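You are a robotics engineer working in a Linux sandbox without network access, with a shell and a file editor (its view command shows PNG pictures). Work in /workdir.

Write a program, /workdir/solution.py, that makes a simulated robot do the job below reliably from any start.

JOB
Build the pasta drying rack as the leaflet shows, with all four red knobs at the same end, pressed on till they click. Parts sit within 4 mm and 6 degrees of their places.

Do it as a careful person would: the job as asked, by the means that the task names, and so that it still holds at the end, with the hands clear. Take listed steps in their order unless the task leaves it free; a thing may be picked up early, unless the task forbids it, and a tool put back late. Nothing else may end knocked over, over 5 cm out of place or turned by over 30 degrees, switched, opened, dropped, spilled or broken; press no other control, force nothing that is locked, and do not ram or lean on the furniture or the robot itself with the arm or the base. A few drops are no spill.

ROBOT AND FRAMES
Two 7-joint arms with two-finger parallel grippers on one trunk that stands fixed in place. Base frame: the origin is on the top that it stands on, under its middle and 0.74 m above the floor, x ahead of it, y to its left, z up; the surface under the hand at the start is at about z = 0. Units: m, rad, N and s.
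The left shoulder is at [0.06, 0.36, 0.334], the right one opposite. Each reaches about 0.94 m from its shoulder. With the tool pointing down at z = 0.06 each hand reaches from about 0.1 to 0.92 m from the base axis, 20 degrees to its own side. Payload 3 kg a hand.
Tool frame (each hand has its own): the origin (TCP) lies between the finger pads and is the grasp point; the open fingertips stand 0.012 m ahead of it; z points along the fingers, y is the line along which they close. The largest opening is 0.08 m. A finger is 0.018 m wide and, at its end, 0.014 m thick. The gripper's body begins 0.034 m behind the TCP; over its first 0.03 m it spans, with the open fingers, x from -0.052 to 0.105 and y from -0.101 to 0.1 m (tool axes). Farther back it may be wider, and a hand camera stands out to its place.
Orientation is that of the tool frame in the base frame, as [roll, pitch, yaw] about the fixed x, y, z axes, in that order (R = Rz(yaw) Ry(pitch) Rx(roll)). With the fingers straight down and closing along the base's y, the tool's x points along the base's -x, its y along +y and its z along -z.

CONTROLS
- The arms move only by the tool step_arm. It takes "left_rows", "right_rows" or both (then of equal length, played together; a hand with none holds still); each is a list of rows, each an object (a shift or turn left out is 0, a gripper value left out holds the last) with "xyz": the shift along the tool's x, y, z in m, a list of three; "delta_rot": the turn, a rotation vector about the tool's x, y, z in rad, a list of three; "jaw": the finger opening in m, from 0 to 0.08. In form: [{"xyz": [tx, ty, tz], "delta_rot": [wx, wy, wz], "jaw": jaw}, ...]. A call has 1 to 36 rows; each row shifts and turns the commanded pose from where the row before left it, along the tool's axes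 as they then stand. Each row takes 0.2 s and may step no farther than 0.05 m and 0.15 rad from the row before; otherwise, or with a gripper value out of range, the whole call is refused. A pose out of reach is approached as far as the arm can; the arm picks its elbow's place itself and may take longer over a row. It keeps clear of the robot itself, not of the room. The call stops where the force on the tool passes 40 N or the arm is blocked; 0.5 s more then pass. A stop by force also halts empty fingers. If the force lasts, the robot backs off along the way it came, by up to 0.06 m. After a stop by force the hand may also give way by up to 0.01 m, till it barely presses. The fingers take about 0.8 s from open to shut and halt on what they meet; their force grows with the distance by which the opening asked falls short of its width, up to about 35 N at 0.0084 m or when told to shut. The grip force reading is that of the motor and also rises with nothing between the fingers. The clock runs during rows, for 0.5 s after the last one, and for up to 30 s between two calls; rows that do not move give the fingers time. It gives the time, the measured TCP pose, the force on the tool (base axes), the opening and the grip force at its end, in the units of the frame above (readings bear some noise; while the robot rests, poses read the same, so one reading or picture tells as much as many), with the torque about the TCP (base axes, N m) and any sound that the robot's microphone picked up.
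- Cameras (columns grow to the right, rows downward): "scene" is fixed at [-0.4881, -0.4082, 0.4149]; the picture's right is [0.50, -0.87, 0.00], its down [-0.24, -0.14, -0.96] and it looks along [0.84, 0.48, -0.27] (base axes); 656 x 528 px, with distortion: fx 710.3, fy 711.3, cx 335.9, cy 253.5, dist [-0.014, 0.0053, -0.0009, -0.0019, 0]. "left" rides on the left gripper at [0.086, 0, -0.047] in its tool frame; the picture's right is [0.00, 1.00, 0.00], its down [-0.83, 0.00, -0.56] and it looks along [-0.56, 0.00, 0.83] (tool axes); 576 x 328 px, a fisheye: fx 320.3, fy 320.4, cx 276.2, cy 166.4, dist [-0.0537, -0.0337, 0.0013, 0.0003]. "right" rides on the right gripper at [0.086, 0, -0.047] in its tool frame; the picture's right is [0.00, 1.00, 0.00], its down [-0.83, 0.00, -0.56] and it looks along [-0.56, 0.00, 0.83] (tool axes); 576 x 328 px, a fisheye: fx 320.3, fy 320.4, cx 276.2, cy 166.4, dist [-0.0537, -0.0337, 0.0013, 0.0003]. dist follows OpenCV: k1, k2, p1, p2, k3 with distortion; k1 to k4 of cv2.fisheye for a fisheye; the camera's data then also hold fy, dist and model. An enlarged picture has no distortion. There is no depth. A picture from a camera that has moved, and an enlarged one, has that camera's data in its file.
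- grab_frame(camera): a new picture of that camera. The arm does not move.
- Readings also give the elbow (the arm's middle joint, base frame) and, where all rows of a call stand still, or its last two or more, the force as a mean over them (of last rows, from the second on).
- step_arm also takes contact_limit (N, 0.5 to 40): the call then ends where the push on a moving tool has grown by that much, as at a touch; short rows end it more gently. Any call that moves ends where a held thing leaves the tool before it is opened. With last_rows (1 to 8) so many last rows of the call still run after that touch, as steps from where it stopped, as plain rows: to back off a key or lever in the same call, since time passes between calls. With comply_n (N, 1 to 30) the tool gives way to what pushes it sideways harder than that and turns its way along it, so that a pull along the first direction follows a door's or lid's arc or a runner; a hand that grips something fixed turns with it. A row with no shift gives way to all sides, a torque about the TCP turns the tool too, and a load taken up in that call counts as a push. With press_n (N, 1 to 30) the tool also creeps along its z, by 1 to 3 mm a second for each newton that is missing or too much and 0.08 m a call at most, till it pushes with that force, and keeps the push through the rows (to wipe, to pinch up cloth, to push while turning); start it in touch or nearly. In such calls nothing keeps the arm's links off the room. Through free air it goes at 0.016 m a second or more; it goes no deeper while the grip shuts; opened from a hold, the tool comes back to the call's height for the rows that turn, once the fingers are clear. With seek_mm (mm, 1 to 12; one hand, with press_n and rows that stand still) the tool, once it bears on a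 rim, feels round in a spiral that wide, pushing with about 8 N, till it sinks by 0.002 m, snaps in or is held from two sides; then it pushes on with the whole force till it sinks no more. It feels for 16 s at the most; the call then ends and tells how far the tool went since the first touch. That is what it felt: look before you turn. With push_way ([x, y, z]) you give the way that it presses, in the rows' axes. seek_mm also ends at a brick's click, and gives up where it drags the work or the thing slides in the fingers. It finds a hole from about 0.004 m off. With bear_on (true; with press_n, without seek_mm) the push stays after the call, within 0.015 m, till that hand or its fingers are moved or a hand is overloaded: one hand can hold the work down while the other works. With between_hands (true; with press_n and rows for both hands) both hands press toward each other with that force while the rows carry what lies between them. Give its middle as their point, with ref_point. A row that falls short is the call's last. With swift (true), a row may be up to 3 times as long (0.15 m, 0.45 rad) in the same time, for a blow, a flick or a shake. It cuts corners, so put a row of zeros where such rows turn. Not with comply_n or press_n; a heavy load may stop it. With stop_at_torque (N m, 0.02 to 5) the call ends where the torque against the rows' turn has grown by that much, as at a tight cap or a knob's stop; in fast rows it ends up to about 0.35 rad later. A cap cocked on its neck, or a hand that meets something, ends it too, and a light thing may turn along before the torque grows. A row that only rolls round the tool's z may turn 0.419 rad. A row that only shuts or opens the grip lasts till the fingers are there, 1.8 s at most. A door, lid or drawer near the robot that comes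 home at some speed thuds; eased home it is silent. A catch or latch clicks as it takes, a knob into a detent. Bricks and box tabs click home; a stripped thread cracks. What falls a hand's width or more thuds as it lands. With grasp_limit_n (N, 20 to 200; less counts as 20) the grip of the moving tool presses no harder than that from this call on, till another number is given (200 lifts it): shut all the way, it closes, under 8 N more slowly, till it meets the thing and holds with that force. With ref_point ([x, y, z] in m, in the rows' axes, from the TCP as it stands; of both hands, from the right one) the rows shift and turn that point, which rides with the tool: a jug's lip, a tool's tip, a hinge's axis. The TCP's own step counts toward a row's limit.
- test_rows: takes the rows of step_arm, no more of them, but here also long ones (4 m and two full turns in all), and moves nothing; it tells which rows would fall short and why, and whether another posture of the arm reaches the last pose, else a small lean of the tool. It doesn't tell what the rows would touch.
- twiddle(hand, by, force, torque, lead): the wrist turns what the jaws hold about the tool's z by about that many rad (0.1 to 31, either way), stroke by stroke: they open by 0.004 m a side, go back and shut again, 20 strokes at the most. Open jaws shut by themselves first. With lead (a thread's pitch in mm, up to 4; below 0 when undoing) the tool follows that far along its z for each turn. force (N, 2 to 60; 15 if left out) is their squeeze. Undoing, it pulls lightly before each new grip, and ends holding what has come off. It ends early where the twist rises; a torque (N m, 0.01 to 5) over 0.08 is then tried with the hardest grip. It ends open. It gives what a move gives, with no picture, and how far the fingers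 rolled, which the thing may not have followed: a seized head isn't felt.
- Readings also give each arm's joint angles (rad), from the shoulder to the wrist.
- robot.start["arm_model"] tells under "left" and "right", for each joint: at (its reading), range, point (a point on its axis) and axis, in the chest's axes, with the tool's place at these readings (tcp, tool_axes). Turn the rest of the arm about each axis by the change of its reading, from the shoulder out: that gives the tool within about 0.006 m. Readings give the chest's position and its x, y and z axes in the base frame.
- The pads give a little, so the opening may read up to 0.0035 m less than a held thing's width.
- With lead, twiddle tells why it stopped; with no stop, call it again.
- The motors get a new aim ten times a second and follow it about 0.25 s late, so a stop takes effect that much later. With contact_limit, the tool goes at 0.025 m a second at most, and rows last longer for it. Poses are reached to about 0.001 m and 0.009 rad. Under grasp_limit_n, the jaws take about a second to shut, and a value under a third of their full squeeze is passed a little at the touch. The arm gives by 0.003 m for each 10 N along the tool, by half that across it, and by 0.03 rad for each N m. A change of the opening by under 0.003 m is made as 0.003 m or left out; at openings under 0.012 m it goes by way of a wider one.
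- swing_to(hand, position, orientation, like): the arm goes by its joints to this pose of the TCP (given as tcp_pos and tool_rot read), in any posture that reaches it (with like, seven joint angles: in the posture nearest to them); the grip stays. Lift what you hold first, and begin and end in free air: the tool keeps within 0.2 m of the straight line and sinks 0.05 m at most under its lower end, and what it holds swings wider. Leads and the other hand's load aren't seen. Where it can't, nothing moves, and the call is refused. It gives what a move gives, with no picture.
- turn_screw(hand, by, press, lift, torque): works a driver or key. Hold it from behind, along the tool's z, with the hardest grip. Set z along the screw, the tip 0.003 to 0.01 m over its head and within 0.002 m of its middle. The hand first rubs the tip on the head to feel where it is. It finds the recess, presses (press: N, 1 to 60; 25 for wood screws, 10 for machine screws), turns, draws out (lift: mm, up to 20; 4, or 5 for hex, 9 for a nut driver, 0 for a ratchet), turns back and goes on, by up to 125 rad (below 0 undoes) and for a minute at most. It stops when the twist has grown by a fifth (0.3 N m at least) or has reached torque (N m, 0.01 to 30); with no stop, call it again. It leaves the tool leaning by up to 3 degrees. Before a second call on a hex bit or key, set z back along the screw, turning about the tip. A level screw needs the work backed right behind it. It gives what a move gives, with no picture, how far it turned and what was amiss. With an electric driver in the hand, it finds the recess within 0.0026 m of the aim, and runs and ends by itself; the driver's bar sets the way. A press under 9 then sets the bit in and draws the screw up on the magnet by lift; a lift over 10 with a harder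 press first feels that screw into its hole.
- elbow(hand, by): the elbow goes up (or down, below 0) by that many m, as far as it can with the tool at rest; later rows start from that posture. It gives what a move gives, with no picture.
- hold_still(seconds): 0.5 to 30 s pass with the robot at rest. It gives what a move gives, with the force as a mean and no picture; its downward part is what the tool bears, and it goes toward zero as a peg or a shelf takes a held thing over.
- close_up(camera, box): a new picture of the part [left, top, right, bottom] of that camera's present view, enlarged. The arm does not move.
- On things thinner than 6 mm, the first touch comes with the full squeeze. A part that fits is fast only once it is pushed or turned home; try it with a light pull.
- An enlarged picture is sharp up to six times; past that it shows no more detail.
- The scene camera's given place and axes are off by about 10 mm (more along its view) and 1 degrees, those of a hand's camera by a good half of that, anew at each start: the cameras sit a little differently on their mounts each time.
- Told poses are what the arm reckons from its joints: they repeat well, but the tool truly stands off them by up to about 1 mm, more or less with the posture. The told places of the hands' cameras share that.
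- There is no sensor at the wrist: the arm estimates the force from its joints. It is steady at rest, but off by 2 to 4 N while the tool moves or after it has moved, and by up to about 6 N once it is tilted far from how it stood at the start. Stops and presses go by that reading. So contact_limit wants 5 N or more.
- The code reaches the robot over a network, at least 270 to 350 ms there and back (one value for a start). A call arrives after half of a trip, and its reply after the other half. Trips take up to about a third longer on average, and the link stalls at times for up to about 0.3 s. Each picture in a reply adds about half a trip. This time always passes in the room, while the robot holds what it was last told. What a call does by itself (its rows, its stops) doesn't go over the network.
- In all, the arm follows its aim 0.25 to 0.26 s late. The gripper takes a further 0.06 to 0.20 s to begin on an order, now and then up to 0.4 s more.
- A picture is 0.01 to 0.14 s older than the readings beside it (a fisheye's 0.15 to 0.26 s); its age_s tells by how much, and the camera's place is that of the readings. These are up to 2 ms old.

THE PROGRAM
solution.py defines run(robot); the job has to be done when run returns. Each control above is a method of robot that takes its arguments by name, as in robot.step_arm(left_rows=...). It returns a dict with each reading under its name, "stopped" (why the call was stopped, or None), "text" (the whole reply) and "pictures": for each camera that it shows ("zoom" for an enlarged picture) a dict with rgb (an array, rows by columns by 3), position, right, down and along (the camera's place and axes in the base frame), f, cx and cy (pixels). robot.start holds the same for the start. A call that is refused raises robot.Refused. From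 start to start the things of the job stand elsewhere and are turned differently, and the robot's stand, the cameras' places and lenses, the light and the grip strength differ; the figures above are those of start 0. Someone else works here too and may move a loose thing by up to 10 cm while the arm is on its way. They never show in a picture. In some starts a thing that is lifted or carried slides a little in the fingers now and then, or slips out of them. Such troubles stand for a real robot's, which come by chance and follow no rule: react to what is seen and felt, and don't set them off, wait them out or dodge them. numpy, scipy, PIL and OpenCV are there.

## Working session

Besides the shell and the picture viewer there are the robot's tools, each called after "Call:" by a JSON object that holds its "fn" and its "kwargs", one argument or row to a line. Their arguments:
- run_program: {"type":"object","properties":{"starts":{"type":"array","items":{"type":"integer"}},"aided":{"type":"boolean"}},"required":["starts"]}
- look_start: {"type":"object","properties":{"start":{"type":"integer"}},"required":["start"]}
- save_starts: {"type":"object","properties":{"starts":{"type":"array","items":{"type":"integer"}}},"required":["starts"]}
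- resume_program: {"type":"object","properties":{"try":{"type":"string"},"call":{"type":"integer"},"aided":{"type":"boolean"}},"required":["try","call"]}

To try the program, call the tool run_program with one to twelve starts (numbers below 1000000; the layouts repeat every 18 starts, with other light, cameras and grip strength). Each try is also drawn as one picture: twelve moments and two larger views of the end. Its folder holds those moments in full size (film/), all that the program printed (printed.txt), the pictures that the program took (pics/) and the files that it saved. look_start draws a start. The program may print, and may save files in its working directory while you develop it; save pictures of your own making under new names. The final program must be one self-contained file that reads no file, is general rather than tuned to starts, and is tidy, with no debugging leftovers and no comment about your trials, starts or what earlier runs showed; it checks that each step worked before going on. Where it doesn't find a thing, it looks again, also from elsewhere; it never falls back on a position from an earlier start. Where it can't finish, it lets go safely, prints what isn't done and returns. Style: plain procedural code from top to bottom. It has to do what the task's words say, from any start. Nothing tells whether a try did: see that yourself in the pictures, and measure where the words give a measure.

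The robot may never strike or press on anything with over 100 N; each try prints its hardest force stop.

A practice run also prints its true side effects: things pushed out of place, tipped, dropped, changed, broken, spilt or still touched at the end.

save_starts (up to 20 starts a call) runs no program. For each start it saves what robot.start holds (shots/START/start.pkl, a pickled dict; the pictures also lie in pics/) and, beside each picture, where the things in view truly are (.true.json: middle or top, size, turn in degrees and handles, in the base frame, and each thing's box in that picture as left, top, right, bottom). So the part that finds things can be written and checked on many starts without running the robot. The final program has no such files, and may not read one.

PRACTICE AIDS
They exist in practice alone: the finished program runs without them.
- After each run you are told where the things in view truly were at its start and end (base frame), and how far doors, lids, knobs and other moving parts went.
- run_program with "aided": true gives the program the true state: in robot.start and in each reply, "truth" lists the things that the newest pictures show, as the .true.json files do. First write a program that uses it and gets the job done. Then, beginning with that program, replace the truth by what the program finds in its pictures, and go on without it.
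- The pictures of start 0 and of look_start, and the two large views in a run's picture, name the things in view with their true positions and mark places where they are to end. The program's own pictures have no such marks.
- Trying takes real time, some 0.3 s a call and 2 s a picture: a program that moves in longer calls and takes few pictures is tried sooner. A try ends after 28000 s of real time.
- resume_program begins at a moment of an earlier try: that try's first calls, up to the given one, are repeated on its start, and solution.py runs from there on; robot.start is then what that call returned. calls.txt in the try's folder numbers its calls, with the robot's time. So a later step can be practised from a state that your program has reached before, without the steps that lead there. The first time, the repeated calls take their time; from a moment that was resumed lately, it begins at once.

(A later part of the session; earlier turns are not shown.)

```bash
cd /workdir && wc -l src/*.py && cat src/a_geom.py src/b_motion.py
```

```text
  218 src/a_geom.py
  246 src/b_motion.py
  220 src/c_vision.py
  211 src/d_find.py
  296 src/e_handle.py
   68 src/f_base.py
  262 src/g_upright.py
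   20 src/y_begin.py
   80 src/z_run.py
 1621 total
"""Builds the pasta drying rack in the leaflet's order: base, uprights, tray, rods, knobs.

Parts are found with the hand cameras by fitting models of their edges. The right hand sets
the base, the uprights, the tray and the knobs; the left hand threads the rods. While one hand
fits a part, the other one watches or backs it.

Poses are 4 x 4 matrices in the robot's base frame; angles in arguments are in degrees.
"""
from contextlib import suppress
from itertools import islice, product
from types import SimpleNamespace

import cv2
import numpy as np
from numpy.linalg import inv, norm
from scipy.ndimage import gaussian_filter1d
from scipy.spatial.distance import cdist
from scipy.spatial.transform import Rotation

HANDS = ('left', 'right')
OTHER = {'left': 'right', 'right': 'left'}
SIDE = {'left': 1, 'right': -1}
OPEN = 0.08

S = SimpleNamespace()  # the robot, its readings and what is known of the table; see begin()


class Setback(Exception):
    """A step did not go as it should."""


def require(condition, trouble):
    if not condition:
        raise Setback(trouble)


# ---------------------------------------------------------------- geometry

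def frame(origin=(0, 0, 0), axes=np.eye(3)):
    pose = np.eye(4)
    pose[:3, :3], pose[:3, 3] = axes, origin
    return pose


def shift(x=0., y=0., z=0.):
    return frame((x, y, z))


def rotation(vector):
    return cv2.Rodrigues(np.array(vector, float))[0]


def turn(axis, degrees):
    return frame(axes=rotation(np.eye(3)['xyz'.index(axis)] * np.radians(degrees)))


def twist(six):
    return frame(six[:3], rotation(six[3:6]))


def gap(a, b):
    """The shift and the rotation vector that lead from pose a to pose b."""
    return np.r_[b[:3, 3] - a[:3, 3], cv2.Rodrigues(b[:3, :3] @ a[:3, :3].T)[0].ravel()]


def apply(pose, points):
    return np.asarray(points, float) @ pose[:3, :3].T + pose[:3, 3]


def unit(vectors):
    return vectors / np.maximum(norm(vectors, axis=-1, keepdims=True), 1e-12)


def yaw_of(pose):
    return np.degrees(np.arctan2(-pose[0, 1], pose[1, 1]))


def level(origin, yaw):
    return frame(origin) @ turn('z', yaw)


def downward(origin, heading, tilt=0., roll=0.):
    """A tool pose with the fingers down and the camera looking toward heading.

    tilt leans the wrist toward the heading, roll leans it to the right of the heading.
    """
    return level(origin, heading) @ turn('x', roll) @ turn('y', 180 + tilt)


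def between(a, b, share):
    way = gap(a, b) * share
    return frame(a[:3, 3] + way[:3], rotation(way[3:]) @ a[:3, :3])


# ---------------------------------------------------------------- models of the parts
# An edge sample is a row: point, tangent, the normals of the two faces that meet there, and
# a radius for the outline of a cylinder. A block is a box given by two opposite corners.

def line(a, b, face=(0, 0, 0), other=(0, 0, 0), radius=0., every=0.003, inset=0.0015):
    a, b = np.array(a, float), np.array(b, float)
    length, way = norm(b - a), unit(b - a)
    along = np.linspace(inset, length - inset, max(3, int(length / every)))
    return np.c_[a + along[:, None] * way, np.tile(np.r_[way, face, other, radius], (len(along), 1))]


def circle(x, radius, facing, y=0., hole=False, count=24):
    angle = np.arange(count) * 2 * np.pi / count
    out = np.c_[0 * angle, np.cos(angle), np.sin(angle)]
    face = np.tile([facing, 0, 0], (count, 1))
    return np.c_[(x, y, 0) + radius * out, np.cross([1, 0, 0], out), face, face if hole else out, 0 * angle]


def barrel(start, end, radius, every):
    return np.vstack([line((start, 0, 0), (end, 0, 0), radius=r, every=every) for r in (radius, -radius)])


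def block_edges(block, every=0.003, inset=0.0015):
    corner, axis, lines = np.array(block, float), np.eye(3), []
    for i, s, t in product(range(3), (0, 1), (0, 1)):
        j, k = (i + 1) % 3, (i + 2) % 3
        foot = axis[j] * corner[s, j] + axis[k] * corner[t, k]
        lines.append(line(foot + axis[i] * corner[0, i], foot + axis[i] * corner[1, i],
                          axis[j] * (2 * s - 1), axis[k] * (2 * t - 1), every=every, inset=inset))
    return np.vstack(lines)


def skin(blocks, every=0.013):
    """Points spread over the faces of blocks."""
    points = []
    for low, high in np.array(blocks):
        ticks = [np.linspace(a, b, 2 + int((b - a) / every)) for a, b in zip(low, high)]
        grid = np.array(list(product(*ticks)))
        points.append(grid[((grid == low) | (grid == high)).any(1)])
    return np.vstack(points)


def model(name, blocks, edges, hides=False, glossy=False, every=0.013):
    """A shape. One that hides is taken to block the view; of a glossy one only the colour is trusted."""
    blocks = np.array(blocks)
    low, high = blocks.min((0, 1)), blocks.max((0, 1))
    return SimpleNamespace(name=name, blocks=blocks, edges=np.vstack(edges), hides=hides, glossy=glossy,
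                           skin=skin(blocks, every), middle=(low + high) / 2, radius=norm(high - low) / 2,
                           core=skin(0.6 * blocks + 0.4 * blocks.mean(1, keepdims=True), every / 2))


# The base's origin is the middle of its top; x runs along it, from the heads to the knobs.
BASE_TOP, SLOT_X, SLOT_DEPTH = 0.032, 0.09, 0.022
SLAB = ((-0.1248, -0.0598, -BASE_TOP), (0.1248, 0.0598, -0.0002))
BASE = model('base', [SLAB], [block_edges(SLAB, 0.004)]
             + [line((x + d, -0.02, -0.0002), (x + d, 0.02, -0.0002))
                for x in (-SLOT_X, SLOT_X) for d in (-0.0068, 0.0068)], hides=True)

# An upright's origin is the middle of its row of holes; x runs through them.
HOLES, POST = (-0.066, -0.022, 0.022, 0.066), 0.15
BAR = ((-0.006, -0.085, -0.018), (0.006, 0.085, 0.018))
LEG = ((-0.006, -0.02, -POST + 0.0003), (0.006, 0.02, -0.018))
T_EDGES = np.vstack([block_edges(BAR), block_edges(LEG)])
UPRIGHT = model('upright', [BAR, LEG],
                [T_EDGES[(abs(T_EDGES[:, 2] + 0.018) > 1e-4) | (abs(T_EDGES[:, 1]) > 0.021)]]
                + [circle(0.006 * s, 0.0055, s, y, True, 16) for s in (-1, 1) for y in HOLES], hides=True)

# The tray's origin is the middle of its underside.
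TRAY_HEIGHT = 0.016
PAN = ((-0.065, -0.025, 0.0005), (0.065, 0.025, TRAY_HEIGHT - 0.0005))
RIM = [(0.0647 * x, 0.0247 * y, 0.0151) for x, y in ((1, 1), (-1, 1), (-1, -1), (1, -1))]
TRAY = model('tray', [PAN], [line(RIM[i - 1], RIM[i], inset=0.007) for i in range(4)], glossy=True)

# A rod's origin is the shoulder under its head; x runs to its tip.
SHAFT, HEAD = 0.206, 0.016
ROD = model('rod', [((0, -0.005, -0.005), (SHAFT, 0.005, 0.005)), ((-HEAD, -0.009, -0.009), (0, 0.009, 0.009))],
            [barrel(0.004, SHAFT - 0.002, 0.005, 0.003), barrel(0.003 - HEAD, 0, 0.0093, 0.001),
             circle(0, 0.0093, 1), circle(-HEAD, 0.0063, -1), circle(SHAFT, 0.003, 1, count=16)])

# A knob's origin is its middle; x runs from its mouth to its closed end.
KNOB_HALF, KNOB_RADIUS = 0.01, 0.011
KNOB = model('knob', [((-KNOB_HALF, -0.01, -0.01), (KNOB_HALF, 0.01, 0.01))],
             [barrel(-KNOB_HALF, 0.007, KNOB_RADIUS, 0.001), circle(-KNOB_HALF, KNOB_RADIUS, -1, count=48),
              circle(KNOB_HALF, 0.008, 1, count=32), circle(-KNOB_HALF, 0.006, -1, hole=True)])

# The leaflet's origin is the middle of its foot; x runs along the foot and the sheet leans toward y.
LEAFLET = model('leaflet', [((-0.21, 0.015 * i, 0), (0.21, 0.195, 0.0265 * (i + 1))) for i in range(10)],
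                [line((x, 0, 0), end, every=0.006) for x in (-0.21, 0.21) for end in ((0, 0, 0), (x, 0.15, 0.265))],
                every=0.06)

# The hand in its tool frame: palm, the boxes on its back and front, and a finger's sharp edges.
BODY = [((-0.021, -0.102, -0.1), (0.021, 0.102, -0.035)), ((-0.052, -0.018, -0.082), (-0.021, 0.018, -0.044)),
        ((0.07, -0.014, -0.082), (0.105, 0.014, -0.047)), ((0.021, -0.006, -0.1), (0.07, 0.006, -0.065)),
        ((-0.04, -0.09, -0.13), (0.04, 0.09, -0.1))]
BODY_SKIN = skin(BODY)
FINGER_LINES = 1e-3 * np.array([
    [(8.96, 9.47, 7.18), (9.23, 9.39, -7.59)], [(9.11, 14.26, 7.51), (9.33, 14.3, -7.98)],
    [(9.42, 16.23, -6.84), (10.56, 24.52, -21.03)], [(7.76, 2.24, 10.9), (8.43, 10.08, 10.5)],
    [(-6.5, 1.38, -6.18), (-6.81, 7.38, -6.2)], [(10.87, 10.79, -22.84), (10.65, 15.15, -22.58)]])


def finger_edges(opening):
    return np.vstack([line(*((ends + (0, opening / 2, 0)) * (1, side, 1)), every=0.0008, inset=0.0012)
                      for ends in FINGER_LINES for side in (-1, 1)])


def finger_blocks(opening):
    finger = np.array([((-0.009, 0, -0.008), (0.009, 0.0145, 0.011)),
                       ((-0.01, 0.008, -0.016), (0.01, 0.021, -0.008)),
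                       ((-0.0105, 0.01, -0.035), (0.0105, 0.026, -0.016))]) + (0, opening / 2, 0)
    return np.vstack([finger, np.sort(finger * (1, -1, 1), axis=1)])


def placed_blocks(items):
    """For (blocks, pose) pairs: each block's transform from the base frame, and its half size."""
    into = [inv(pose @ frame((low + high) / 2)) for blocks, pose in items for low, high in blocks]
    half = [(high - low) / 2 for blocks, pose in items for low, high in blocks]
    return np.reshape(into, (-1, 4, 4)), np.reshape(half, (-1, 1, 3))


def in_blocks(into, points):
    return points @ into[:, :3, :3].transpose(0, 2, 1) + into[:, None, :3, 3]


# ---------------------------------------------------------------- readings

def call(control, **arguments):
    try:
        reply = getattr(S.robot, control)(**arguments)
    except S.robot.Refused as refusal:
        raise Setback(f'{control} was refused ({refusal})') from refusal
    S.read.update(reply)
    S.heard += [row for row in reply['text'].split('\n') if row.startswith('heard')]
    return reply


def tool(hand):
    return frame(S.read[hand + '_tcp_pos'], Rotation.from_euler('xyz', S.read[hand + '_tool_rot']).as_matrix())


def joints(hand):
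    return np.array(S.read[hand + '_joint angles'])


def opening(hand):
    return S.read[hand + '_gripper_width']


def force(hand):
    return np.array(S.read[hand + '_wrist_force'])


def note(shape, pose, fitted=False):
    """Enters a thing in the list of what stands on the table."""
    thing = SimpleNamespace(shape=shape, pose=pose, fitted=fitted)
    S.things.append(thing)
    return thing


def enlist(thing, where):
    """Counts a thing as a fitted part of the rack."""
    thing.fitted, S.rack[thing.shape.name, where] = True, thing


def forget(thing):
    S.things = [other for other in S.things if other is not thing]


def hand_blocks(hand):
    return np.vstack([BODY, finger_blocks(opening(hand))]), tool(hand)


# ---------------------------------------------------------------- reach and clearance

def forward(hand, angles):
    """The tool's pose, and a point on each joint's axis with that axis, at these joint angles."""
    arm, pose, points, axes = S.arm[hand], S.chest, [], []
    for axis, point, angle in zip(arm.axes, arm.points, angles - arm.at):
        points.append(apply(pose, point))
        axes.append(pose[:3, :3] @ axis)
        spin = rotation(axis * angle)
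        pose = pose @ frame(point - spin @ point, spin)
    return pose @ arm.tool, np.array(points), np.array(axes)


def posture(hand, goal, angles=None):
    """Joint angles with the elbow up that reach the goal with some room to spare, or None."""
    low, high = S.arm[hand].low, S.arm[hand].high
    if angles is None:
        wrist = apply(goal, (0, 0, -0.2)) - S.arm[hand].points[0]
        bearing, heading = np.arctan2(wrist[1], wrist[0]), np.radians(yaw_of(goal))
        middle = (low[6] + high[6]) / 2
        roll = (SIDE[hand] * (heading - bearing) - middle + np.pi) % (2 * np.pi) - np.pi + middle
        angles = np.array([-SIDE[hand] * bearing, -0.3, 0, 2.3, 0, 1.1, roll])
    for step in range(40):
        pose, points, axes = forward(hand, angles)
        error = gap(pose, goal)
        if step > 8 and norm(error) < 2e-4:
            return angles if norm((points[4] - points[0])[:2]) > 0.16 or points[4][2] > 0.5 else None
        jacobian = np.vstack([np.cross(axes, pose[:3, 3] - points).T, axes.T])
        inverse = jacobian.T @ inv(jacobian @ jacobian.T + 1e-4 * np.eye(6))
        wish = np.maximum(0, low + 0.3 - angles) - np.maximum(0, angles - high + 0.3)
        wish[2] -= 0.3 * angles[2]
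        change = inverse @ error + (step < 8) * (wish - inverse @ jacobian @ wish)
        angles = np.clip(angles + change * 0.4 / max(0.4, abs(change).max()), low, high)
    return None


def arm_balls(hand, pose, points, axes):
    """Middles and radii of balls that cover an arm from its foot to the hand's flange."""
    shoulder, elbow, wrist, forearm = points[0], points[3], points[4], -SIDE[hand] * axes[4]
    links = ((shoulder * (1, 1, 0.2), shoulder, 0.08),
             (shoulder - 0.07 * axes[1], shoulder + 0.07 * axes[1], 0.065),
             (shoulder, points[2], 0.07),
             (elbow - 0.055 * axes[3], elbow + 0.055 * axes[3], 0.062),
             (wrist - 0.33 * forearm, wrist, 0.06),
             (wrist - 0.2 * forearm, wrist - 0.08 * SIDE[hand] * axes[5], 0.055),
             (apply(pose, (0, 0, -0.14)), apply(pose, (0, 0, -0.26)), 0.052))
    return np.vstack([np.linspace(a, b, 5) for a, b, _ in links]), np.repeat([link[2] for link in links], 5)


def surroundings(hand, apart=()):
    """What this hand has to keep off, apart from the things named."""
    other = OTHER[hand]
    items = [(thing.shape.blocks, thing.pose) for thing in S.things if not any(thing is a for a in apart)]
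    items.append(hand_blocks(other))
    if S.held[other]:
        items.append((S.held[other].shape.blocks, tool(other) @ S.held[other].pose))
    return placed_blocks(items) + arm_balls(other, *forward(other, joints(other)))


def clearance(hand, angles, around, jaw, load=None):
    """The least distance of the arm, the hand and its load from their surroundings."""
    into, half, other_balls, other_radii = around
    pose, points, axes = forward(hand, angles)
    balls, radii = arm_balls(hand, pose, points, axes)
    ends = [BODY_SKIN, skin(finger_blocks(jaw), 0.02)] + ([apply(load.pose, load.shape.skin)] if load else [])
    ends = apply(pose, np.vstack(ends))
    middles, sizes = np.vstack([ends, balls[15:]]), np.r_[np.zeros(len(ends)), radii[15:]]
    beyond = abs(in_blocks(into, middles)) - half
    to_things = norm(np.maximum(beyond, 0), axis=2) + np.minimum(beyond.max(2), 0) - sizes
    to_other = cdist(other_balls, middles) - other_radii[:, None] - sizes - 0.015
    to_own = cdist(balls[:10], ends) - radii[:10, None]
    to_mast = norm(middles[:, :2], axis=1) - sizes - 0.01
    to_bounds = np.c_[S.table_high - middles, middles - S.table_low] - sizes[:, None]
    return min(distances.min(initial=1) for distances in (to_things, to_other, to_own, to_mast, to_bounds))


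def reachable(hand, poses, jaw, apart=(), margin=0.001, load=None):
    """Whether the hand can stand at each of these poses in turn without touching anything."""
    around, angles = surroundings(hand, apart), None
    for pose in poses:
        angles = posture(hand, pose, angles)
        if angles is None or clearance(hand, angles, around, jaw, load) < margin:
            return False
    return True


# ---------------------------------------------------------------- moving

def rows_between(a, b, step, spin):
    way = gap(a, b)
    count = int(np.ceil(max(1, norm(way[:3]) / step, norm(way[3:]) / spin)))
    poses = [between(a, b, i / count) for i in range(count + 1)]
    steps = [gap(frame(), inv(p) @ q) for p, q in zip(poses, poses[1:])]
    return [{'xyz': six[:3].tolist(), 'delta_rot': six[3:].tolist()} for six in steps]


def move(hand, *poses, step=0.02, spin=0.13, **options):
    """Goes straight through these poses; tells whether it got to the last one."""
    rows = sum((rows_between(a, b, step, spin) for a, b in zip((S.aim[hand],) + poses, poses)), [])
    for first in range(0, len(rows), 36):
        if call('step_arm', **{hand + '_rows': rows[first:first + 36]}, **options)['stopped']:
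            break
    left_over = gap(tool(hand), poses[-1])
    arrived = not S.read['stopped'] and norm(left_over[:3]) < 0.004 and norm(left_over[3:]) < 0.03
    S.aim[hand] = poses[-1] if arrived else tool(hand)
    return arrived


def slide(hand, way, **options):
    return move(hand, frame(way) @ S.aim[hand], **options)


def slide_both(rows=1, **ways):
    call('step_arm', **{hand + '_rows': [{'xyz': (way @ S.aim[hand][:3, :3] / rows).tolist()}] * rows
                        for hand, way in ways.items()})
    S.aim = {hand: tool(hand) if S.read['stopped'] else frame(way) @ S.aim[hand] for hand, way in ways.items()}


def set_jaw(hand, width):
    call('step_arm', **{hand + '_rows': [{'jaw': width}]})
    return opening(hand)


def swing(hand, goal, angles):
    try:
        call('swing_to', hand=hand, position=goal[:3, 3].tolist(), like=angles.tolist(),
             orientation=Rotation.from_matrix(goal[:3, :3]).as_euler('xyz').tolist())
    except Setback:
        return False
    S.aim[hand] = tool(hand) if S.read['stopped'] else goal
    return not S.read['stopped']


def rest_pose(hand):
    return downward((0.38, np.clip(0.47 * SIDE[hand], S.table_low[1] + 0.14, S.table_high[1] - 0.14), 0.38), 0)


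def ladder(hand, pose, angles, room):
    """Rungs (pose, joint angles, clearance) by which the hand can climb from a pose into the open."""
    rungs = [(pose, angles, room(angles))]
    while len(rungs) < 14 and rungs[-1][0][2, 3] < 0.5:
        pose, angles, clear = rungs[-1]
        for way in ((0, 0, 1), (1, 0, 1), (-1, 0, 1), (0, -SIDE[hand], 1), (0, SIDE[hand], 1), (1, 0, 0)):
            step = frame(0.035 * unit(np.array(way))) @ pose
            bent = posture(hand, step, angles)
            if bent is not None and room(bent) > min(0.015, max(clear, rungs[0][2]) - 0.001):
                rungs.append((step, bent, room(bent)))
                break
        else:
            break
    return rungs


def route(hand, goal, jaw):
    """The rungs up from the hand's place and down to the goal between which it can swing, or None."""
    around, end = surroundings(hand), posture(hand, goal)
    if end is None:
        return None

    def room(angles):
        return clearance(hand, angles, around, jaw, S.held[hand])

    def clear(first, last):
        length = abs(last[1] - first[1]).max()
        shares = sorted(np.linspace(0, 1, 2 + int(length / 0.07))[1:-1], key=lambda share: share * 8.1 % 1)
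        return all(room(first[1] + share * (last[1] - first[1])) + 0.002
                   > min(0.017, first[2] + 0.02 * length * share, last[2] + 0.02 * length * (1 - share))
                   for share in shares)

    up, down = ladder(hand, S.aim[hand], joints(hand), room), ladder(hand, goal, end, room)
    for i, j in sorted(product(range(len(up)), range(len(down))), key=sum):
        if min(up[i][2], down[j][2]) > 0.008 and clear(up[i], down[j]):
            return up[:i + 1], down[j::-1]
    return None


def travel(hand, goal, detour=True):
    """Takes the hand through free air to the goal, by way of its rest if need be; tells whether it got there."""
    way = route(hand, goal, opening(hand))
    if way is None:
        return detour and park(hand) and travel(hand, goal, False)
    up, down = ([rung[0] for rung in rungs[1:]] for rungs in way)
    arrived = ((not up or move(hand, *up, step=0.04)) and swing(hand, *way[1][0][:2])
               and (not down or move(hand, *down)))
    S.haven[hand] = S.aim[hand]
    return arrived


def park(hand):
    """Takes a hand to its rest, after the other one if that is in the way; tells whether it got there."""
    def go(which):
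        rest = rest_pose(which)
        return norm(gap(tool(which), rest)) < 0.03 or (
            reachable(which, [rest], opening(which), load=S.held[which]) and travel(which, rest, False))

    return go(hand) or (go(OTHER[hand]) and go(hand))
```

```bash
cd /workdir && cat src/d_find.py src/e_handle.py
```

```text
# ---------------------------------------------------------------- finding things

BOARD = 0.01
EITHER_WAY = (frame(), turn('z', 180))
# How things may rest: length, width and height of the rectangle that shows from above, and the
# poses that the thing can have under it.
RESTS = {
    'base': [(0.25, 0.12, BASE_TOP, [frame()])],
    'upright': [(0.17, 0.012, 0.178, [shift(z=-0.018) @ turn('z', 90)])],
    'tray': [(0.13, 0.05, TRAY_HEIGHT + under, [shift(z=-TRAY_HEIGHT)]) for under in (BOARD, 0, BASE_TOP)],
    'rod': [(SHAFT, 0.01, 0.027, [way @ shift(-SHAFT / 2) for way in EITHER_WAY])],
    'leaflet': [(0.42, 0, 0, EITHER_WAY)]}
REDNESS = {'base': (0.17, 0.7), 'upright': (0.15, 0.7), 'tray': (-0.3, 0.28), 'rod': (0.15, 0.6),
           'knob': (0.75, 4), 'leaflet': (0.07, 0.35)}
LEAST_SCORE = {'base': 0.85, 'upright': 0.8, 'tray': 0.8, 'rod': 0.55, 'knob': 0.5, 'leaflet': 0.6}
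LEAST_SHARE = {'base': 0.7, 'upright': 0.55, 'tray': 0.6, 'rod': 0.42, 'knob': 0.55}
COUNT = {'leaflet': 1, 'base': 1, 'upright': 2, 'tray': 1, 'rod': 4, 'knob': 4}
OVERVIEWS = {'left': ((0.38, 0.42), (0.36, 0.22)), 'right': ((0.36, -0.27), (0.31, -0.03))}
SIDESTEPS = ((0, 0), (0.06, 0.09), (0.03, -0.12), (-0.07, 0.02))


def redness(picture):
    """How much redder than the table each pixel is; a hand's first overview gives the table's colour."""
    rgb = cv2.GaussianBlur(picture.rgb, (0, 0), 1) + 4
    ratio = np.log(rgb[..., 0] / rgb[..., 1])
    return ratio - S.table.setdefault(picture.hand, np.percentile(ratio, 30))


def on_plane(picture, pixels, height):
    """Where the lines of sight through these pixels meet the level plane at that height."""
    rays = np.c_[(np.reshape(pixels, (-1, 2)) - picture.centre) / picture.f, np.ones(np.size(pixels) // 2)]
    rays, eye = rays @ picture.pose[:3, :3].T, picture.pose[:3, 3]
    return eye + rays * (height - eye[2]) / np.minimum(rays[:, 2:], -1e-3)


def rectangles(picture, length, width, height, cell=0.0016):
    """Scores and level poses of the rectangles of that size, at that height, whose sides show best."""
    middle = on_plane(picture, picture.centre, height)[0]
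    size = int(np.clip(1.25 * norm(middle - picture.pose[:3, 3]) * len(picture.rgb) / picture.f / cell, 50, 600))
    lens = np.array([[picture.f, 0, picture.centre[0]], [0, picture.f, picture.centre[1]], [0, 0, 1]])
    grid = cell * np.array([[1, 0, -size / 2], [0, 1, -size / 2], [0, 0, 0], [0, 0, 1 / cell]])
    rgb = cv2.GaussianBlur(picture.rgb, (0, 0), 0.5 * len(picture.rgb) / size)

    def sides(across, along, run, apart):
        edge = cv2.dilate(across / (across + 2 * along + 25), np.ones((3, 1)))
        edge = cv2.blur(edge, (int(run / cell) | 1, 1), borderType=cv2.BORDER_CONSTANT)
        edge = np.pad(edge, ((round(apart / cell / 2),) * 2, (0, 0)))
        return np.sqrt(abs(edge[-size:] * edge[:size]))

    peaks = []
    for yaw in np.arange(0, 180, 1.25):
        plane = level(middle, yaw) @ grid
        top = cv2.warpPerspective(rgb, lens @ (inv(picture.pose) @ plane)[:3], (size, size),
                                  flags=cv2.INTER_LINEAR | cv2.WARP_INVERSE_MAP, borderValue=[np.nan] * 3)
        dx, dy = (np.nan_to_num(np.sqrt(cv2.Sobel(top, -1, *order) ** 2 @ np.ones(3, np.float32)))
                  for order in ((1, 0), (0, 1)))
        score = cv2.blur(sides(dy, dx, length, width) * (1 + sides(dx.T, dy.T, width, length).T), (3, 3))
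        rows, columns = np.nonzero((score == cv2.dilate(score, np.ones((7, 21)))) & (score > 0.35))
        peaks += [(score[r, c], yaw, (plane @ (c, r, 1))[:3]) for r, c in zip(rows, columns)]
    found = []
    for score, yaw, place in sorted(peaks, key=lambda peak: -peak[0]):
        if len(found) < 14 and all(norm(apply(inv(pose), place) * (0.4, 1, 0)) > 0.006 for _, pose in found):
            found.append((score, level(place, yaw)))
    return found


def red_spots(picture, height):
    """Places of knob-sized red spots that are no part of a larger pattern."""
    scale = picture.f / norm(on_plane(picture, picture.centre, height)[0] - picture.pose[:3, 3])

    def blobs(mask, bridge):
        mask = cv2.morphologyEx(mask.astype(np.uint8), cv2.MORPH_CLOSE, np.ones((int(bridge * scale) | 1,) * 2))
        _, labels, stats, middles = cv2.connectedComponentsWithStats(mask)
        return labels, stats[:, cv2.CC_STAT_AREA] / (2 * KNOB_RADIUS * scale) ** 2, middles

    red = redness(picture) > REDNESS['knob'][0]
    labels, areas, _ = blobs(red, 0.024)
    _, areas, middles = blobs(red & (areas[labels] < 5), 0.005)
    inside = np.minimum(middles, len(red) - middles).min(1) > 0.035 * scale
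    return on_plane(picture, middles[inside & (areas > 0.45) & (areas < 2.2)], height)


def guesses(picture, shape):
    """Scores and rough poses at which the picture may show a thing of this shape."""
    if shape is KNOB:
        lies = [turn('z', yaw) for yaw in range(0, 360, 30)] + [turn('y', 90), turn('y', -90)]
        return [(1, frame(place) @ lie) for under in (BOARD, 0)
                for place in red_spots(picture, KNOB_RADIUS + under) for lie in lies]
    if shape is LEAFLET:
        silhouette = 1000 * np.clip(redness(picture), 0.03, 0.09).astype(np.float32)
        picture = SimpleNamespace(**{**vars(picture), 'rgb': np.dstack([silhouette] * 3)})
    return [(score, top @ lie) for *rectangle, lies in RESTS[shape.name]
            for score, top in rectangles(picture, *rectangle) for lie in lies]


def in_own_axes(pose, spread):
    """A spread given in the base frame's axes, as locate() takes it."""
    return np.sqrt(np.reshape(spread, (2, 3)) ** 2 @ pose[:3, :3] ** 2).ravel()


def looks_like(picture, shape, pose):
    """Whether most of a thing at this pose would be in sight, and its colour shows there."""
    points = apply(pose, shape.core)
    pixels = np.rint(project(picture, apply(inv(picture.pose), points))).astype(int)
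    seen = ((pixels >= 0) & (pixels < len(picture.rgb))).all(1) & in_sight(picture.pose, points, picture.hands)
    low, high = REDNESS[shape.name]
    return seen.mean() > 0.6 and low < np.median(redness(picture)[pixels[seen, 1], pixels[seen, 0]]) < high


def vacant(shape, pose):
    """Whether there is room on the table for a thing at this pose."""
    into, half = placed_blocks([(thing.shape.blocks, thing.pose) for thing in S.things])
    depth = (half - abs(in_blocks(into, apply(pose, shape.core)))).min(2).max(0, initial=-1)
    middle = apply(pose, shape.middle)
    on_table = np.minimum(S.table_high - middle, middle - S.table_low)[:2].min() > 0.04 and middle[0] > 0.05
    return on_table and np.mean(depth > -0.002) < 0.2 and depth.max() < 0.007


def detect(pictures, shape):
    """Notes and gives the missing things of this shape, as far as the pictures show them."""
    fits = []
    for picture in pictures:
        for score, guess in guesses(picture, shape):
            if vacant(shape, guess) and looks_like(picture, shape, guess):
                spread = in_own_axes(guess, (0.004, 0.004, 0.002, 0.005, 0.005, 0.2))
                pose, _ = locate([picture], shape, guess, spread, WIDE)
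                pose, share = locate([p for p in pictures if p.hand == picture.hand], shape, pose, spread, WIDE)
                fits.append((score * share, pose))
    return [note(shape, pose) for score, pose in sorted(fits, key=lambda item: -item[0])
            if score > LEAST_SCORE[shape.name] and missing(shape) and vacant(shape, pose)]


def missing(shape):
    return sum(thing.shape is shape for thing in S.things) < COUNT[shape.name]


def loose(shape):
    return [thing for thing in S.things if thing.shape is shape and not thing.fitted]


def table_edge(picture, start, end, outward):
    """How far the table reaches outward: up to the first long straight edge beyond the line from start to end."""
    grid = np.linspace(start, end, 100) + np.arange(0, 0.6, 0.002)[:, None, None] * outward
    pixels = project(picture, apply(inv(picture.pose), grid)).astype(np.float32)
    top = np.log(cv2.remap(cv2.GaussianBlur(picture.rgb, (0, 0), 1), pixels, None, cv2.INTER_LINEAR) + 10)
    share = (norm(top[6:] - top[:-6], axis=2) > 0.16).mean(1)
    return grid[np.argmax(share > 0.8 * share.max()) + 5, 0]


def measure_table(hand):
    """Finds the table's colour and its edges on this hand's side. The arms keep within the edges."""
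    side = SIDE[hand]
    redness(look_down(hand, (0.38, 0.36 * side, 0) + sidestep(), 0.39, 0.55))
    picture = snap(hand, (0.42, 0.56 * side, 0), 0.42)
    edge = table_edge(picture, (0.05, 0.5 * side, 0), (0.5, 0.5 * side, 0), (0, side, 0))
    (S.table_high if side > 0 else S.table_low)[1] = edge[1] + 0.01 * side
    if side < 0:
        S.table_high[0] = table_edge(picture, (0.55, -0.5, 0), (0.55, -0.2, 0), (1, 0, 0))[0] + 0.01


def sidestep():
    """A shift of the place to look from, which is another one after each look in vain."""
    return np.array([*SIDESTEPS[S.in_vain % len(SIDESTEPS)], 0])


def overviews():
    pictures = []
    for hand in HANDS:
        park(OTHER[hand])
        pictures += [look_down(hand, (x, y, 0) + sidestep(), 0.39, 0.55) for x, y in OVERVIEWS[hand]]
    return pictures


def survey(*shapes):
    """Finds the loose things of these shapes afresh; looks from other places too while some are missing."""
    stale = sum(map(loose, shapes), [])
    for _ in range(3):
        pictures = overviews()
        for thing in stale:
            forget(thing)
        for shape in shapes:
            detect(pictures, shape)
        if not any(map(missing, shapes)):
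            return
        S.in_vain += 1


def examine(hand, thing):
    """Looks closely at a loose thing from two sides; gives it as it stands now."""
    shape, middle = thing.shape, apply(thing.pose, thing.shape.middle)
    half, distance = shape.radius + 0.04, shape.radius + 0.2
    above = look_down(hand, middle, half, distance)
    forget(thing)
    found = detect([above], shape)
    if not found and looks_like(above, shape, thing.pose):
        found = [note(shape, thing.pose)]
    require(found, f'the {shape.name} is gone')
    thing = min(found, key=lambda other: norm(apply(other.pose, shape.middle) - middle))
    across = (yaw_of(thing.pose) + 90 * (shape is not ROD)) % 180 - 90
    stations = [(across + side + h, e, distance + d) for e in (55, 70) for h in (0, 25, -25, 50, -50)
                for d in (0, 0.1) for side in (0, 180)]
    aslant = look(hand, apply(thing.pose, shape.middle), half, stations)
    spread = in_own_axes(thing.pose, (0.003, 0.003, 0.005, 0.02, 0.02, 0.1))
    spread[3] *= shape.name not in ('rod', 'knob')
    rough, _ = locate([above, aslant], shape, thing.pose, spread, (0.008, 0.004, 0.002), [thing])
    thing.pose, share = locate([above, aslant], shape, rough, spread, apart=[thing], pointing=0.002)
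    if share < LEAST_SHARE[shape.name]:
        forget(thing)
        raise Setback(f'the {shape.name} is gone')
    return thing


# ---------------------------------------------------------------- handling parts

HOVER = 0.05
UP = np.array([0, 0, HOVER])
PLAY = {'base': (0.003, 0.003, 0.001, 0.002, 0.002, 0.02), 'upright': (0.003, 0.003, 0.0015, 0.01, 0.02, 0.02),
        'tray': (0.003, 0.002, 0.002, 0.02, 0.02, 0.02), 'rod': (0.004, 0.001, 0.001, 0, 0.005, 0.005),
        'knob': (0.003, 0.001, 0.001, 0, 0.02, 0.02)}  # how far a fitted part may have moved since it was seen


def next_loose(hand, shape):
    """The loose part of this shape that lies farthest from the hand's shoulder, looked at closely."""
    for looker in (hand, hand, OTHER[hand]):
        if missing(shape):
            survey(shape)
        require(loose(shape), f'no {shape.name} is to be seen')
        thing = max(loose(shape), key=lambda other: norm(other.pose[:2, 3] - S.arm[hand].points[0, :2]))
        park(OTHER[looker])
        with suppress(Setback):
            thing = examine(looker, thing)
            park(OTHER[hand])
            return thing
    raise Setback(f'no {shape.name} is where it seemed to be')


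def close_on(hand, thing, grasp, width, jaw, way_out=UP):
    """Goes near a thing, makes sure that it is still there, goes in and shuts the fingers on it."""
    set_jaw(hand, jaw)
    require(travel(hand, frame(way_out) @ thing.pose @ grasp), f'the way to the {thing.shape.name} is blocked')
    picture = snap(hand, (thing.pose @ grasp)[:3, 3], np.clip(thing.shape.radius + 0.02, 0.07, 0.11))
    spread = in_own_axes(thing.pose, (0.002, 0.002, 0.0005, 0.003, 0.003, 0.02))
    pose, share = locate([picture], thing.shape, thing.pose, spread, apart=[thing])
    still_there = share > LEAST_SHARE[thing.shape.name] and norm(gap(pose, thing.pose)[:3]) < 0.0035
    require(still_there, f'the {thing.shape.name} has been moved')
    thing.pose = pose
    if not move(hand, pose @ grasp, step=0.0045, contact_limit=10):
        S.barred.append(pose @ grasp)
        raise Setback(f'the fingers met something beside the {thing.shape.name}')
    require(abs(set_jaw(hand, 0) - width) < 0.004, f'the fingers missed the {thing.shape.name}')


def make_way(hand, poses):
    """Sends the other hand to its rest if it stands too near these poses of this one."""
    if not reachable(hand, poses, opening(hand), S.things, 0):
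        park(OTHER[hand])


def let_go(hand, jaw, away):
    set_jaw(hand, jaw)
    S.held[hand] = None
    make_way(hand, [frame(away) @ S.aim[hand]])
    slide(hand, away, step=0.012)
    S.haven[hand] = S.aim[hand]


def held_pose(hand):
    return tool(hand) @ S.held[hand].pose


def gripping(hand):
    return opening(hand) > S.held[hand].width - 0.004


def check_grip(hand):
    require(gripping(hand), f'the {S.held[hand].shape.name} slipped out of the fingers')


def can_hold(hand, thing, poses, grasp, jaw):
    """Whether the hand has room, with this grasp on the part, at each of the part's poses."""
    lowest = apply(poses[-1], thing.shape.edges[:, :3])[:, 2].min()
    floor, tools = BOARD * (lowest > 0.005), [pose @ grasp for pose in poses]
    return (apply(tools[-1], skin(finger_blocks(jaw), 1))[:, 2].min() > floor + 0.0005
            and apply(tools[-1], BODY_SKIN)[:, 2].min() > floor + 0.015
            and reachable(hand, tools, jaw, [thing]))


def ways_out(hand, thing, place, grasp, jaw):
    """Shifts by which the hand can draw the part from this place: upward, a knob also toward the wrist's side.

    There is none where the fingers have met something before.
    """
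    grip = place @ grasp
    if all(norm(grip[:3, 3] - old[:3, 3]) > 0.004 or abs(grip[:3, 1] @ old[:3, 1]) < 0.9 for old in S.barred):
        for way in [UP] + [0.4 * UP - HOVER * unit(grip[:3, 2] * (1, 1, 0.01))] * (thing.shape is KNOB):
            if can_hold(hand, thing, [frame(share * way) @ place for share in (1, 0.5, 0)], grasp, jaw):
                yield way


def choose_grasp(hand, thing, start, grasps, turns, stops):
    """The first of the grasps (pose on the part, width, jaw) with which the hand can take the part at start
    and bring it to the stops, with the way out and the first of the part's symmetric turns that allows it."""
    for grasp, width, jaw in grasps:
        for way_out in ways_out(hand, thing, start, grasp, jaw):
            spins = (spin for spin in turns if can_hold(hand, thing, [s @ inv(spin) for s in stops], grasp, jaw))
            for spin in islice(spins, 1):
                if route(hand, frame(way_out) @ start @ grasp, jaw):
                    return grasp, width, jaw, way_out, spin
    return None


def take_hold(hand, thing, choice):
    grasp, width, jaw, way_out, spin = choice
    close_on(hand, thing, grasp, width, jaw, way_out)
    in_hand = inv(tool(hand)) @ thing.pose
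    centred = shift(y=-(in_hand @ grasp)[1, 3]) @ in_hand @ spin
    S.held[hand] = SimpleNamespace(shape=thing.shape, pose=centred, width=width, jaw=jaw, source=thing.pose @ spin)


def pick(hand, thing, choice):
    take_hold(hand, thing, choice)
    forget(thing)
    S.emptied.append(thing)
    lifted = slide(hand, choice[3], step=0.008)
    check_grip(hand)
    require(lifted, f'the {thing.shape.name} is stuck')


def carry(hand, place):
    arrived = travel(hand, place @ inv(S.held[hand].pose))
    check_grip(hand)
    require(arrived, f'the {S.held[hand].shape.name} could not be carried over')


def put_down(hand, place):
    carry(hand, frame(UP) @ place)
    slide(hand, -UP, step=0.003, contact_limit=8)
    note(S.held[hand].shape, place)
    let_go(hand, S.held[hand].jaw, UP)


def put_back(hand):
    if S.held[hand]:
        put_down(hand, S.held[hand].source)


def round_grasps(x, width, tilts, rolls):
    """Grasps across a round part at x, with the wrist leaning back along it by tilt and round it by roll."""
    return [(downward((x, 0, 0), 180, tilt, roll) @ shift(z=-short) @ way, width, width + 0.009)
            for roll, tilt, short, way in product(rolls, tilts, (-0.002, 0.002, 0.0045, 0.0075), EITHER_WAY[::-1])]


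def knob_grasps(knob):
    """Grasps from above on a knob as it rests: by its ends or its sides, in its middle or off it."""
    plumb = inv(knob.pose) @ level(knob.pose[:3, 3], yaw_of(knob.pose))
    headings = range(0, 360, 30) if abs(knob.pose[2, 0]) > 0.5 else (90, -90, 0, 180)
    spots = [((off, 0, 0.0075), heading) for off in (0, 0.007, -0.007) for heading in headings]
    return [(plumb @ turn('z', heading) @ downward(spot, 0, tilt), KNOB_HALF + KNOB_RADIUS, 0.029)
            for tilt in (0, 20, -20, 30, 40) for spot, heading in spots + [((0, 0, 0.014), h) for h in (90, -90)]]


def rolls(limit):
    return [turn('x', roll) for roll in sorted(range(-limit, limit + 1, 10), key=abs)]


def spare_places(shape):
    """Where a part can be laid down: at the places from which one was taken, a knob also on the bare table."""
    yield from (old.pose for old in S.emptied if old.shape is shape and vacant(shape, old.pose))
    if shape is KNOB:
        obstacles = clutter()
        park('right')
        spots = np.array(list(product(np.arange(0.14, 0.42, 0.02), np.arange(-0.16, 0.2, 0.04))))
        room = cdist(spots, np.vstack([obstacles, apply(S.base.pose, BASE.skin)[:, :2]])).min(1)
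        yield from (level((*spots[i], KNOB_RADIUS), yaw) for i in np.argsort(-room) if room[i] > 0.04
                    for yaw in (-90, -135, 180, -45))


def rehandle(thing, grasps, turns, suits):
    """Has either hand move a part that lies awkwardly to a place that suits.

    A part that stands on end is set down aslant, so that it tips onto its side.
    """
    for hand in HANDS:
        park(hand)
    usable = {hand: [(grasp, width, jaw) for grasp, width, jaw in grasps
                     if list(ways_out(hand, thing, thing.pose, grasp, jaw))] for hand in HANDS}
    for place in islice(filter(suits, spare_places(thing.shape)), 30):
        place = place @ turn('y', -30 * round(thing.pose[2, 0]))
        for hand in HANDS:
            choice = choose_grasp(hand, thing, thing.pose, usable[hand], turns, [frame(UP) @ place, place])
            if choice and route(hand, frame(UP) @ place @ inv(choice[4]) @ choice[0], choice[2]):
                pick(hand, thing, choice)
                return put_down(hand, place)
    S.barred = []
    raise Setback(f'the {thing.shape.name} lies where it cannot be taken')


def fetch(hand, shape, stops, grasps, turns, other_grasps=()):
    """Takes a loose part, unless it is in the hand already, so that it can be brought to the stops."""
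    put_back(OTHER[hand])
    for _ in range(3):
        if S.held[hand]:
            return
        thing = next_loose(hand, shape)
        choice = choose_grasp(hand, thing, thing.pose, grasps, turns, stops)
        if choice:
            return pick(hand, thing, choice)
        anyhow = (knob_grasps(thing), rolls(180)) if shape is KNOB else (other_grasps or grasps, turns)
        rehandle(thing, *anyhow, lambda place: choose_grasp(hand, thing, place, grasps, turns, stops))
    raise Setback(f'the {shape.name} cannot be held as it has to be')


def stereo(hand, spots, half, axis):
    """Two close-ups, from this hand's side and from well apart about the axis, that show all the spots."""
    middle, stations, pictures = np.mean(spots, axis=0), [], []
    for turned, elevation in product(range(-60, 61, 15), (25, 40, 55, 70)):
        poses = (viewpoint(hand, middle, turned - 90 * SIDE[hand], elevation, far) for far in (0.25, 0.32, 0.4))
        stations += islice((pose for pose in poses
                            if in_sight(pose @ S.eye[hand], np.array(spots), [hand_blocks(OTHER[hand])]).all()
                            and reachable(hand, [pose], opening(hand), margin=0.03)), 1)

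    def merit(pair):
        rays = [middle - (pose @ S.eye[hand])[:3, 3] for pose in pair]
        return min(0.75, abs(np.cross(*unit(rays)) @ axis)) - 0.5 * norm(rays) - 0.03 * norm(gap(tool(hand), pair[0]))

    while len(pictures) < 2:
        pairs = list(product(stations, [picture.tool for picture in pictures] or stations))
        require(pairs, f'the {hand} hand found no place to watch from')
        best = max(pairs, key=merit)[0]
        stations = [pose for pose in stations if pose is not best]
        if travel(hand, best):
            pictures.append(snap(hand, middle, half))
    return pictures


def move_rack(base_pose):
    moved = base_pose @ inv(S.base.pose)
    for thing in S.things:
        if thing.fitted:
            thing.pose = moved @ thing.pose


def crosswise(pose):
    """The pose of a base that lies flat at this place, with its x to the robot's right."""
    return level((*pose[:2, 3], BASE_TOP), yaw_of(pose) % 180 - 180)


def likely_poses(part):
    """Where a part of the rack may have got to: an upright leans and turns in its slot, the others slide."""
    x, y, _ = (inv(S.base.pose) @ part.pose)[:3, 3]
    y = min(HOLES, key=lambda hole: abs(hole - y))
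    if part.shape is BASE:
        return [crosswise(part.pose) @ shift(0.007 * n) for n in range(-3, 4)]
    if part.shape is UPRIGHT:
        return [upright_place(SLOT_X * np.sign(x), 0, 1.1 * n, yaw) for n in range(-2, 6) for yaw in (-2, 0, 2)]
    if part.shape is TRAY:
        return [S.base.pose @ shift(0.002 * n) for n in range(-9, 10)]
    return [(rod_place if part.shape is ROD else knob_place)(y, 0.004 * n) for n in range(-2, 4)]


def refit(pictures, part, pointing=0.):
    """Finds anew just where a part of the rack is."""
    play = np.multiply(PLAY[part.shape.name], (1, 1, len(pictures) > 1, 1, 1, 1))
    trials = sorted(likely_poses(part), key=lambda trial: norm(gap(trial, part.pose)))
    guess, _ = best_fit(pictures, part.shape, trials, play, 0.9, [part])
    pose, share = locate(pictures, part.shape, guess, play, WIDE[2:], [part], pointing)
    require(share > 0.5, f'the {part.shape.name} is not where it was')
    if part.shape is BASE:
        move_rack(pose)
    part.pose = pose


def refit_held(pictures, hand):
    """Finds how the part sits in the fingers now; it may have slid down and turned between them."""
    check_grip(hand)
    held = S.held[hand]
    trials = [shift(z=-0.005 * slid) @ tool(hand) @ turn('y', 3 * turned) @ held.pose
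              for slid, turned in sorted(product(range(7), range(-7, 8)), key=norm)]
    spread = in_own_axes(held.pose, (0.003, 0.0015, 0.003, 0.01, 0.05, 0.01))
    pose, share = best_fit(pictures, held.shape, trials, spread, 0.7)
    require(share > 0.45, f'the {held.shape.name} is not to be made out in the fingers')
    held.pose = inv(tool(hand)) @ pose


def sight(hand, host, spots, half, axis):
    """Has the other hand look from two sides at the held part and at the thing that it is to go into."""
    pictures = stereo(OTHER[hand], spots, half, axis)
    refit(pictures, host, 0.002)
    refit_held(pictures, hand)


def sits(pose, place, within=0.003):
    """Whether a part is at its place, apart from a turn about its own x."""
    return norm(gap(pose, place)[:3]) < within and abs(pose[:3, 0] @ place[:3, 0]) > np.cos(np.radians(4))


def steer(hand, places):
    """Takes the held part through the places in short moves, each of which brings it back on course."""
    tools = [place @ inv(S.held[hand].pose) for place in places]
    make_way(hand, tools)
    arrived = move(hand, tools[0], step=0.005, spin=0.05)
    for pose in tools[1:]:
        arrived = arrived and gripping(hand) and move(hand, pose @ inv(tool(hand)) @ S.aim[hand],
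                                                      step=0.003, contact_limit=10)
    check_grip(hand)
    return arrived
```

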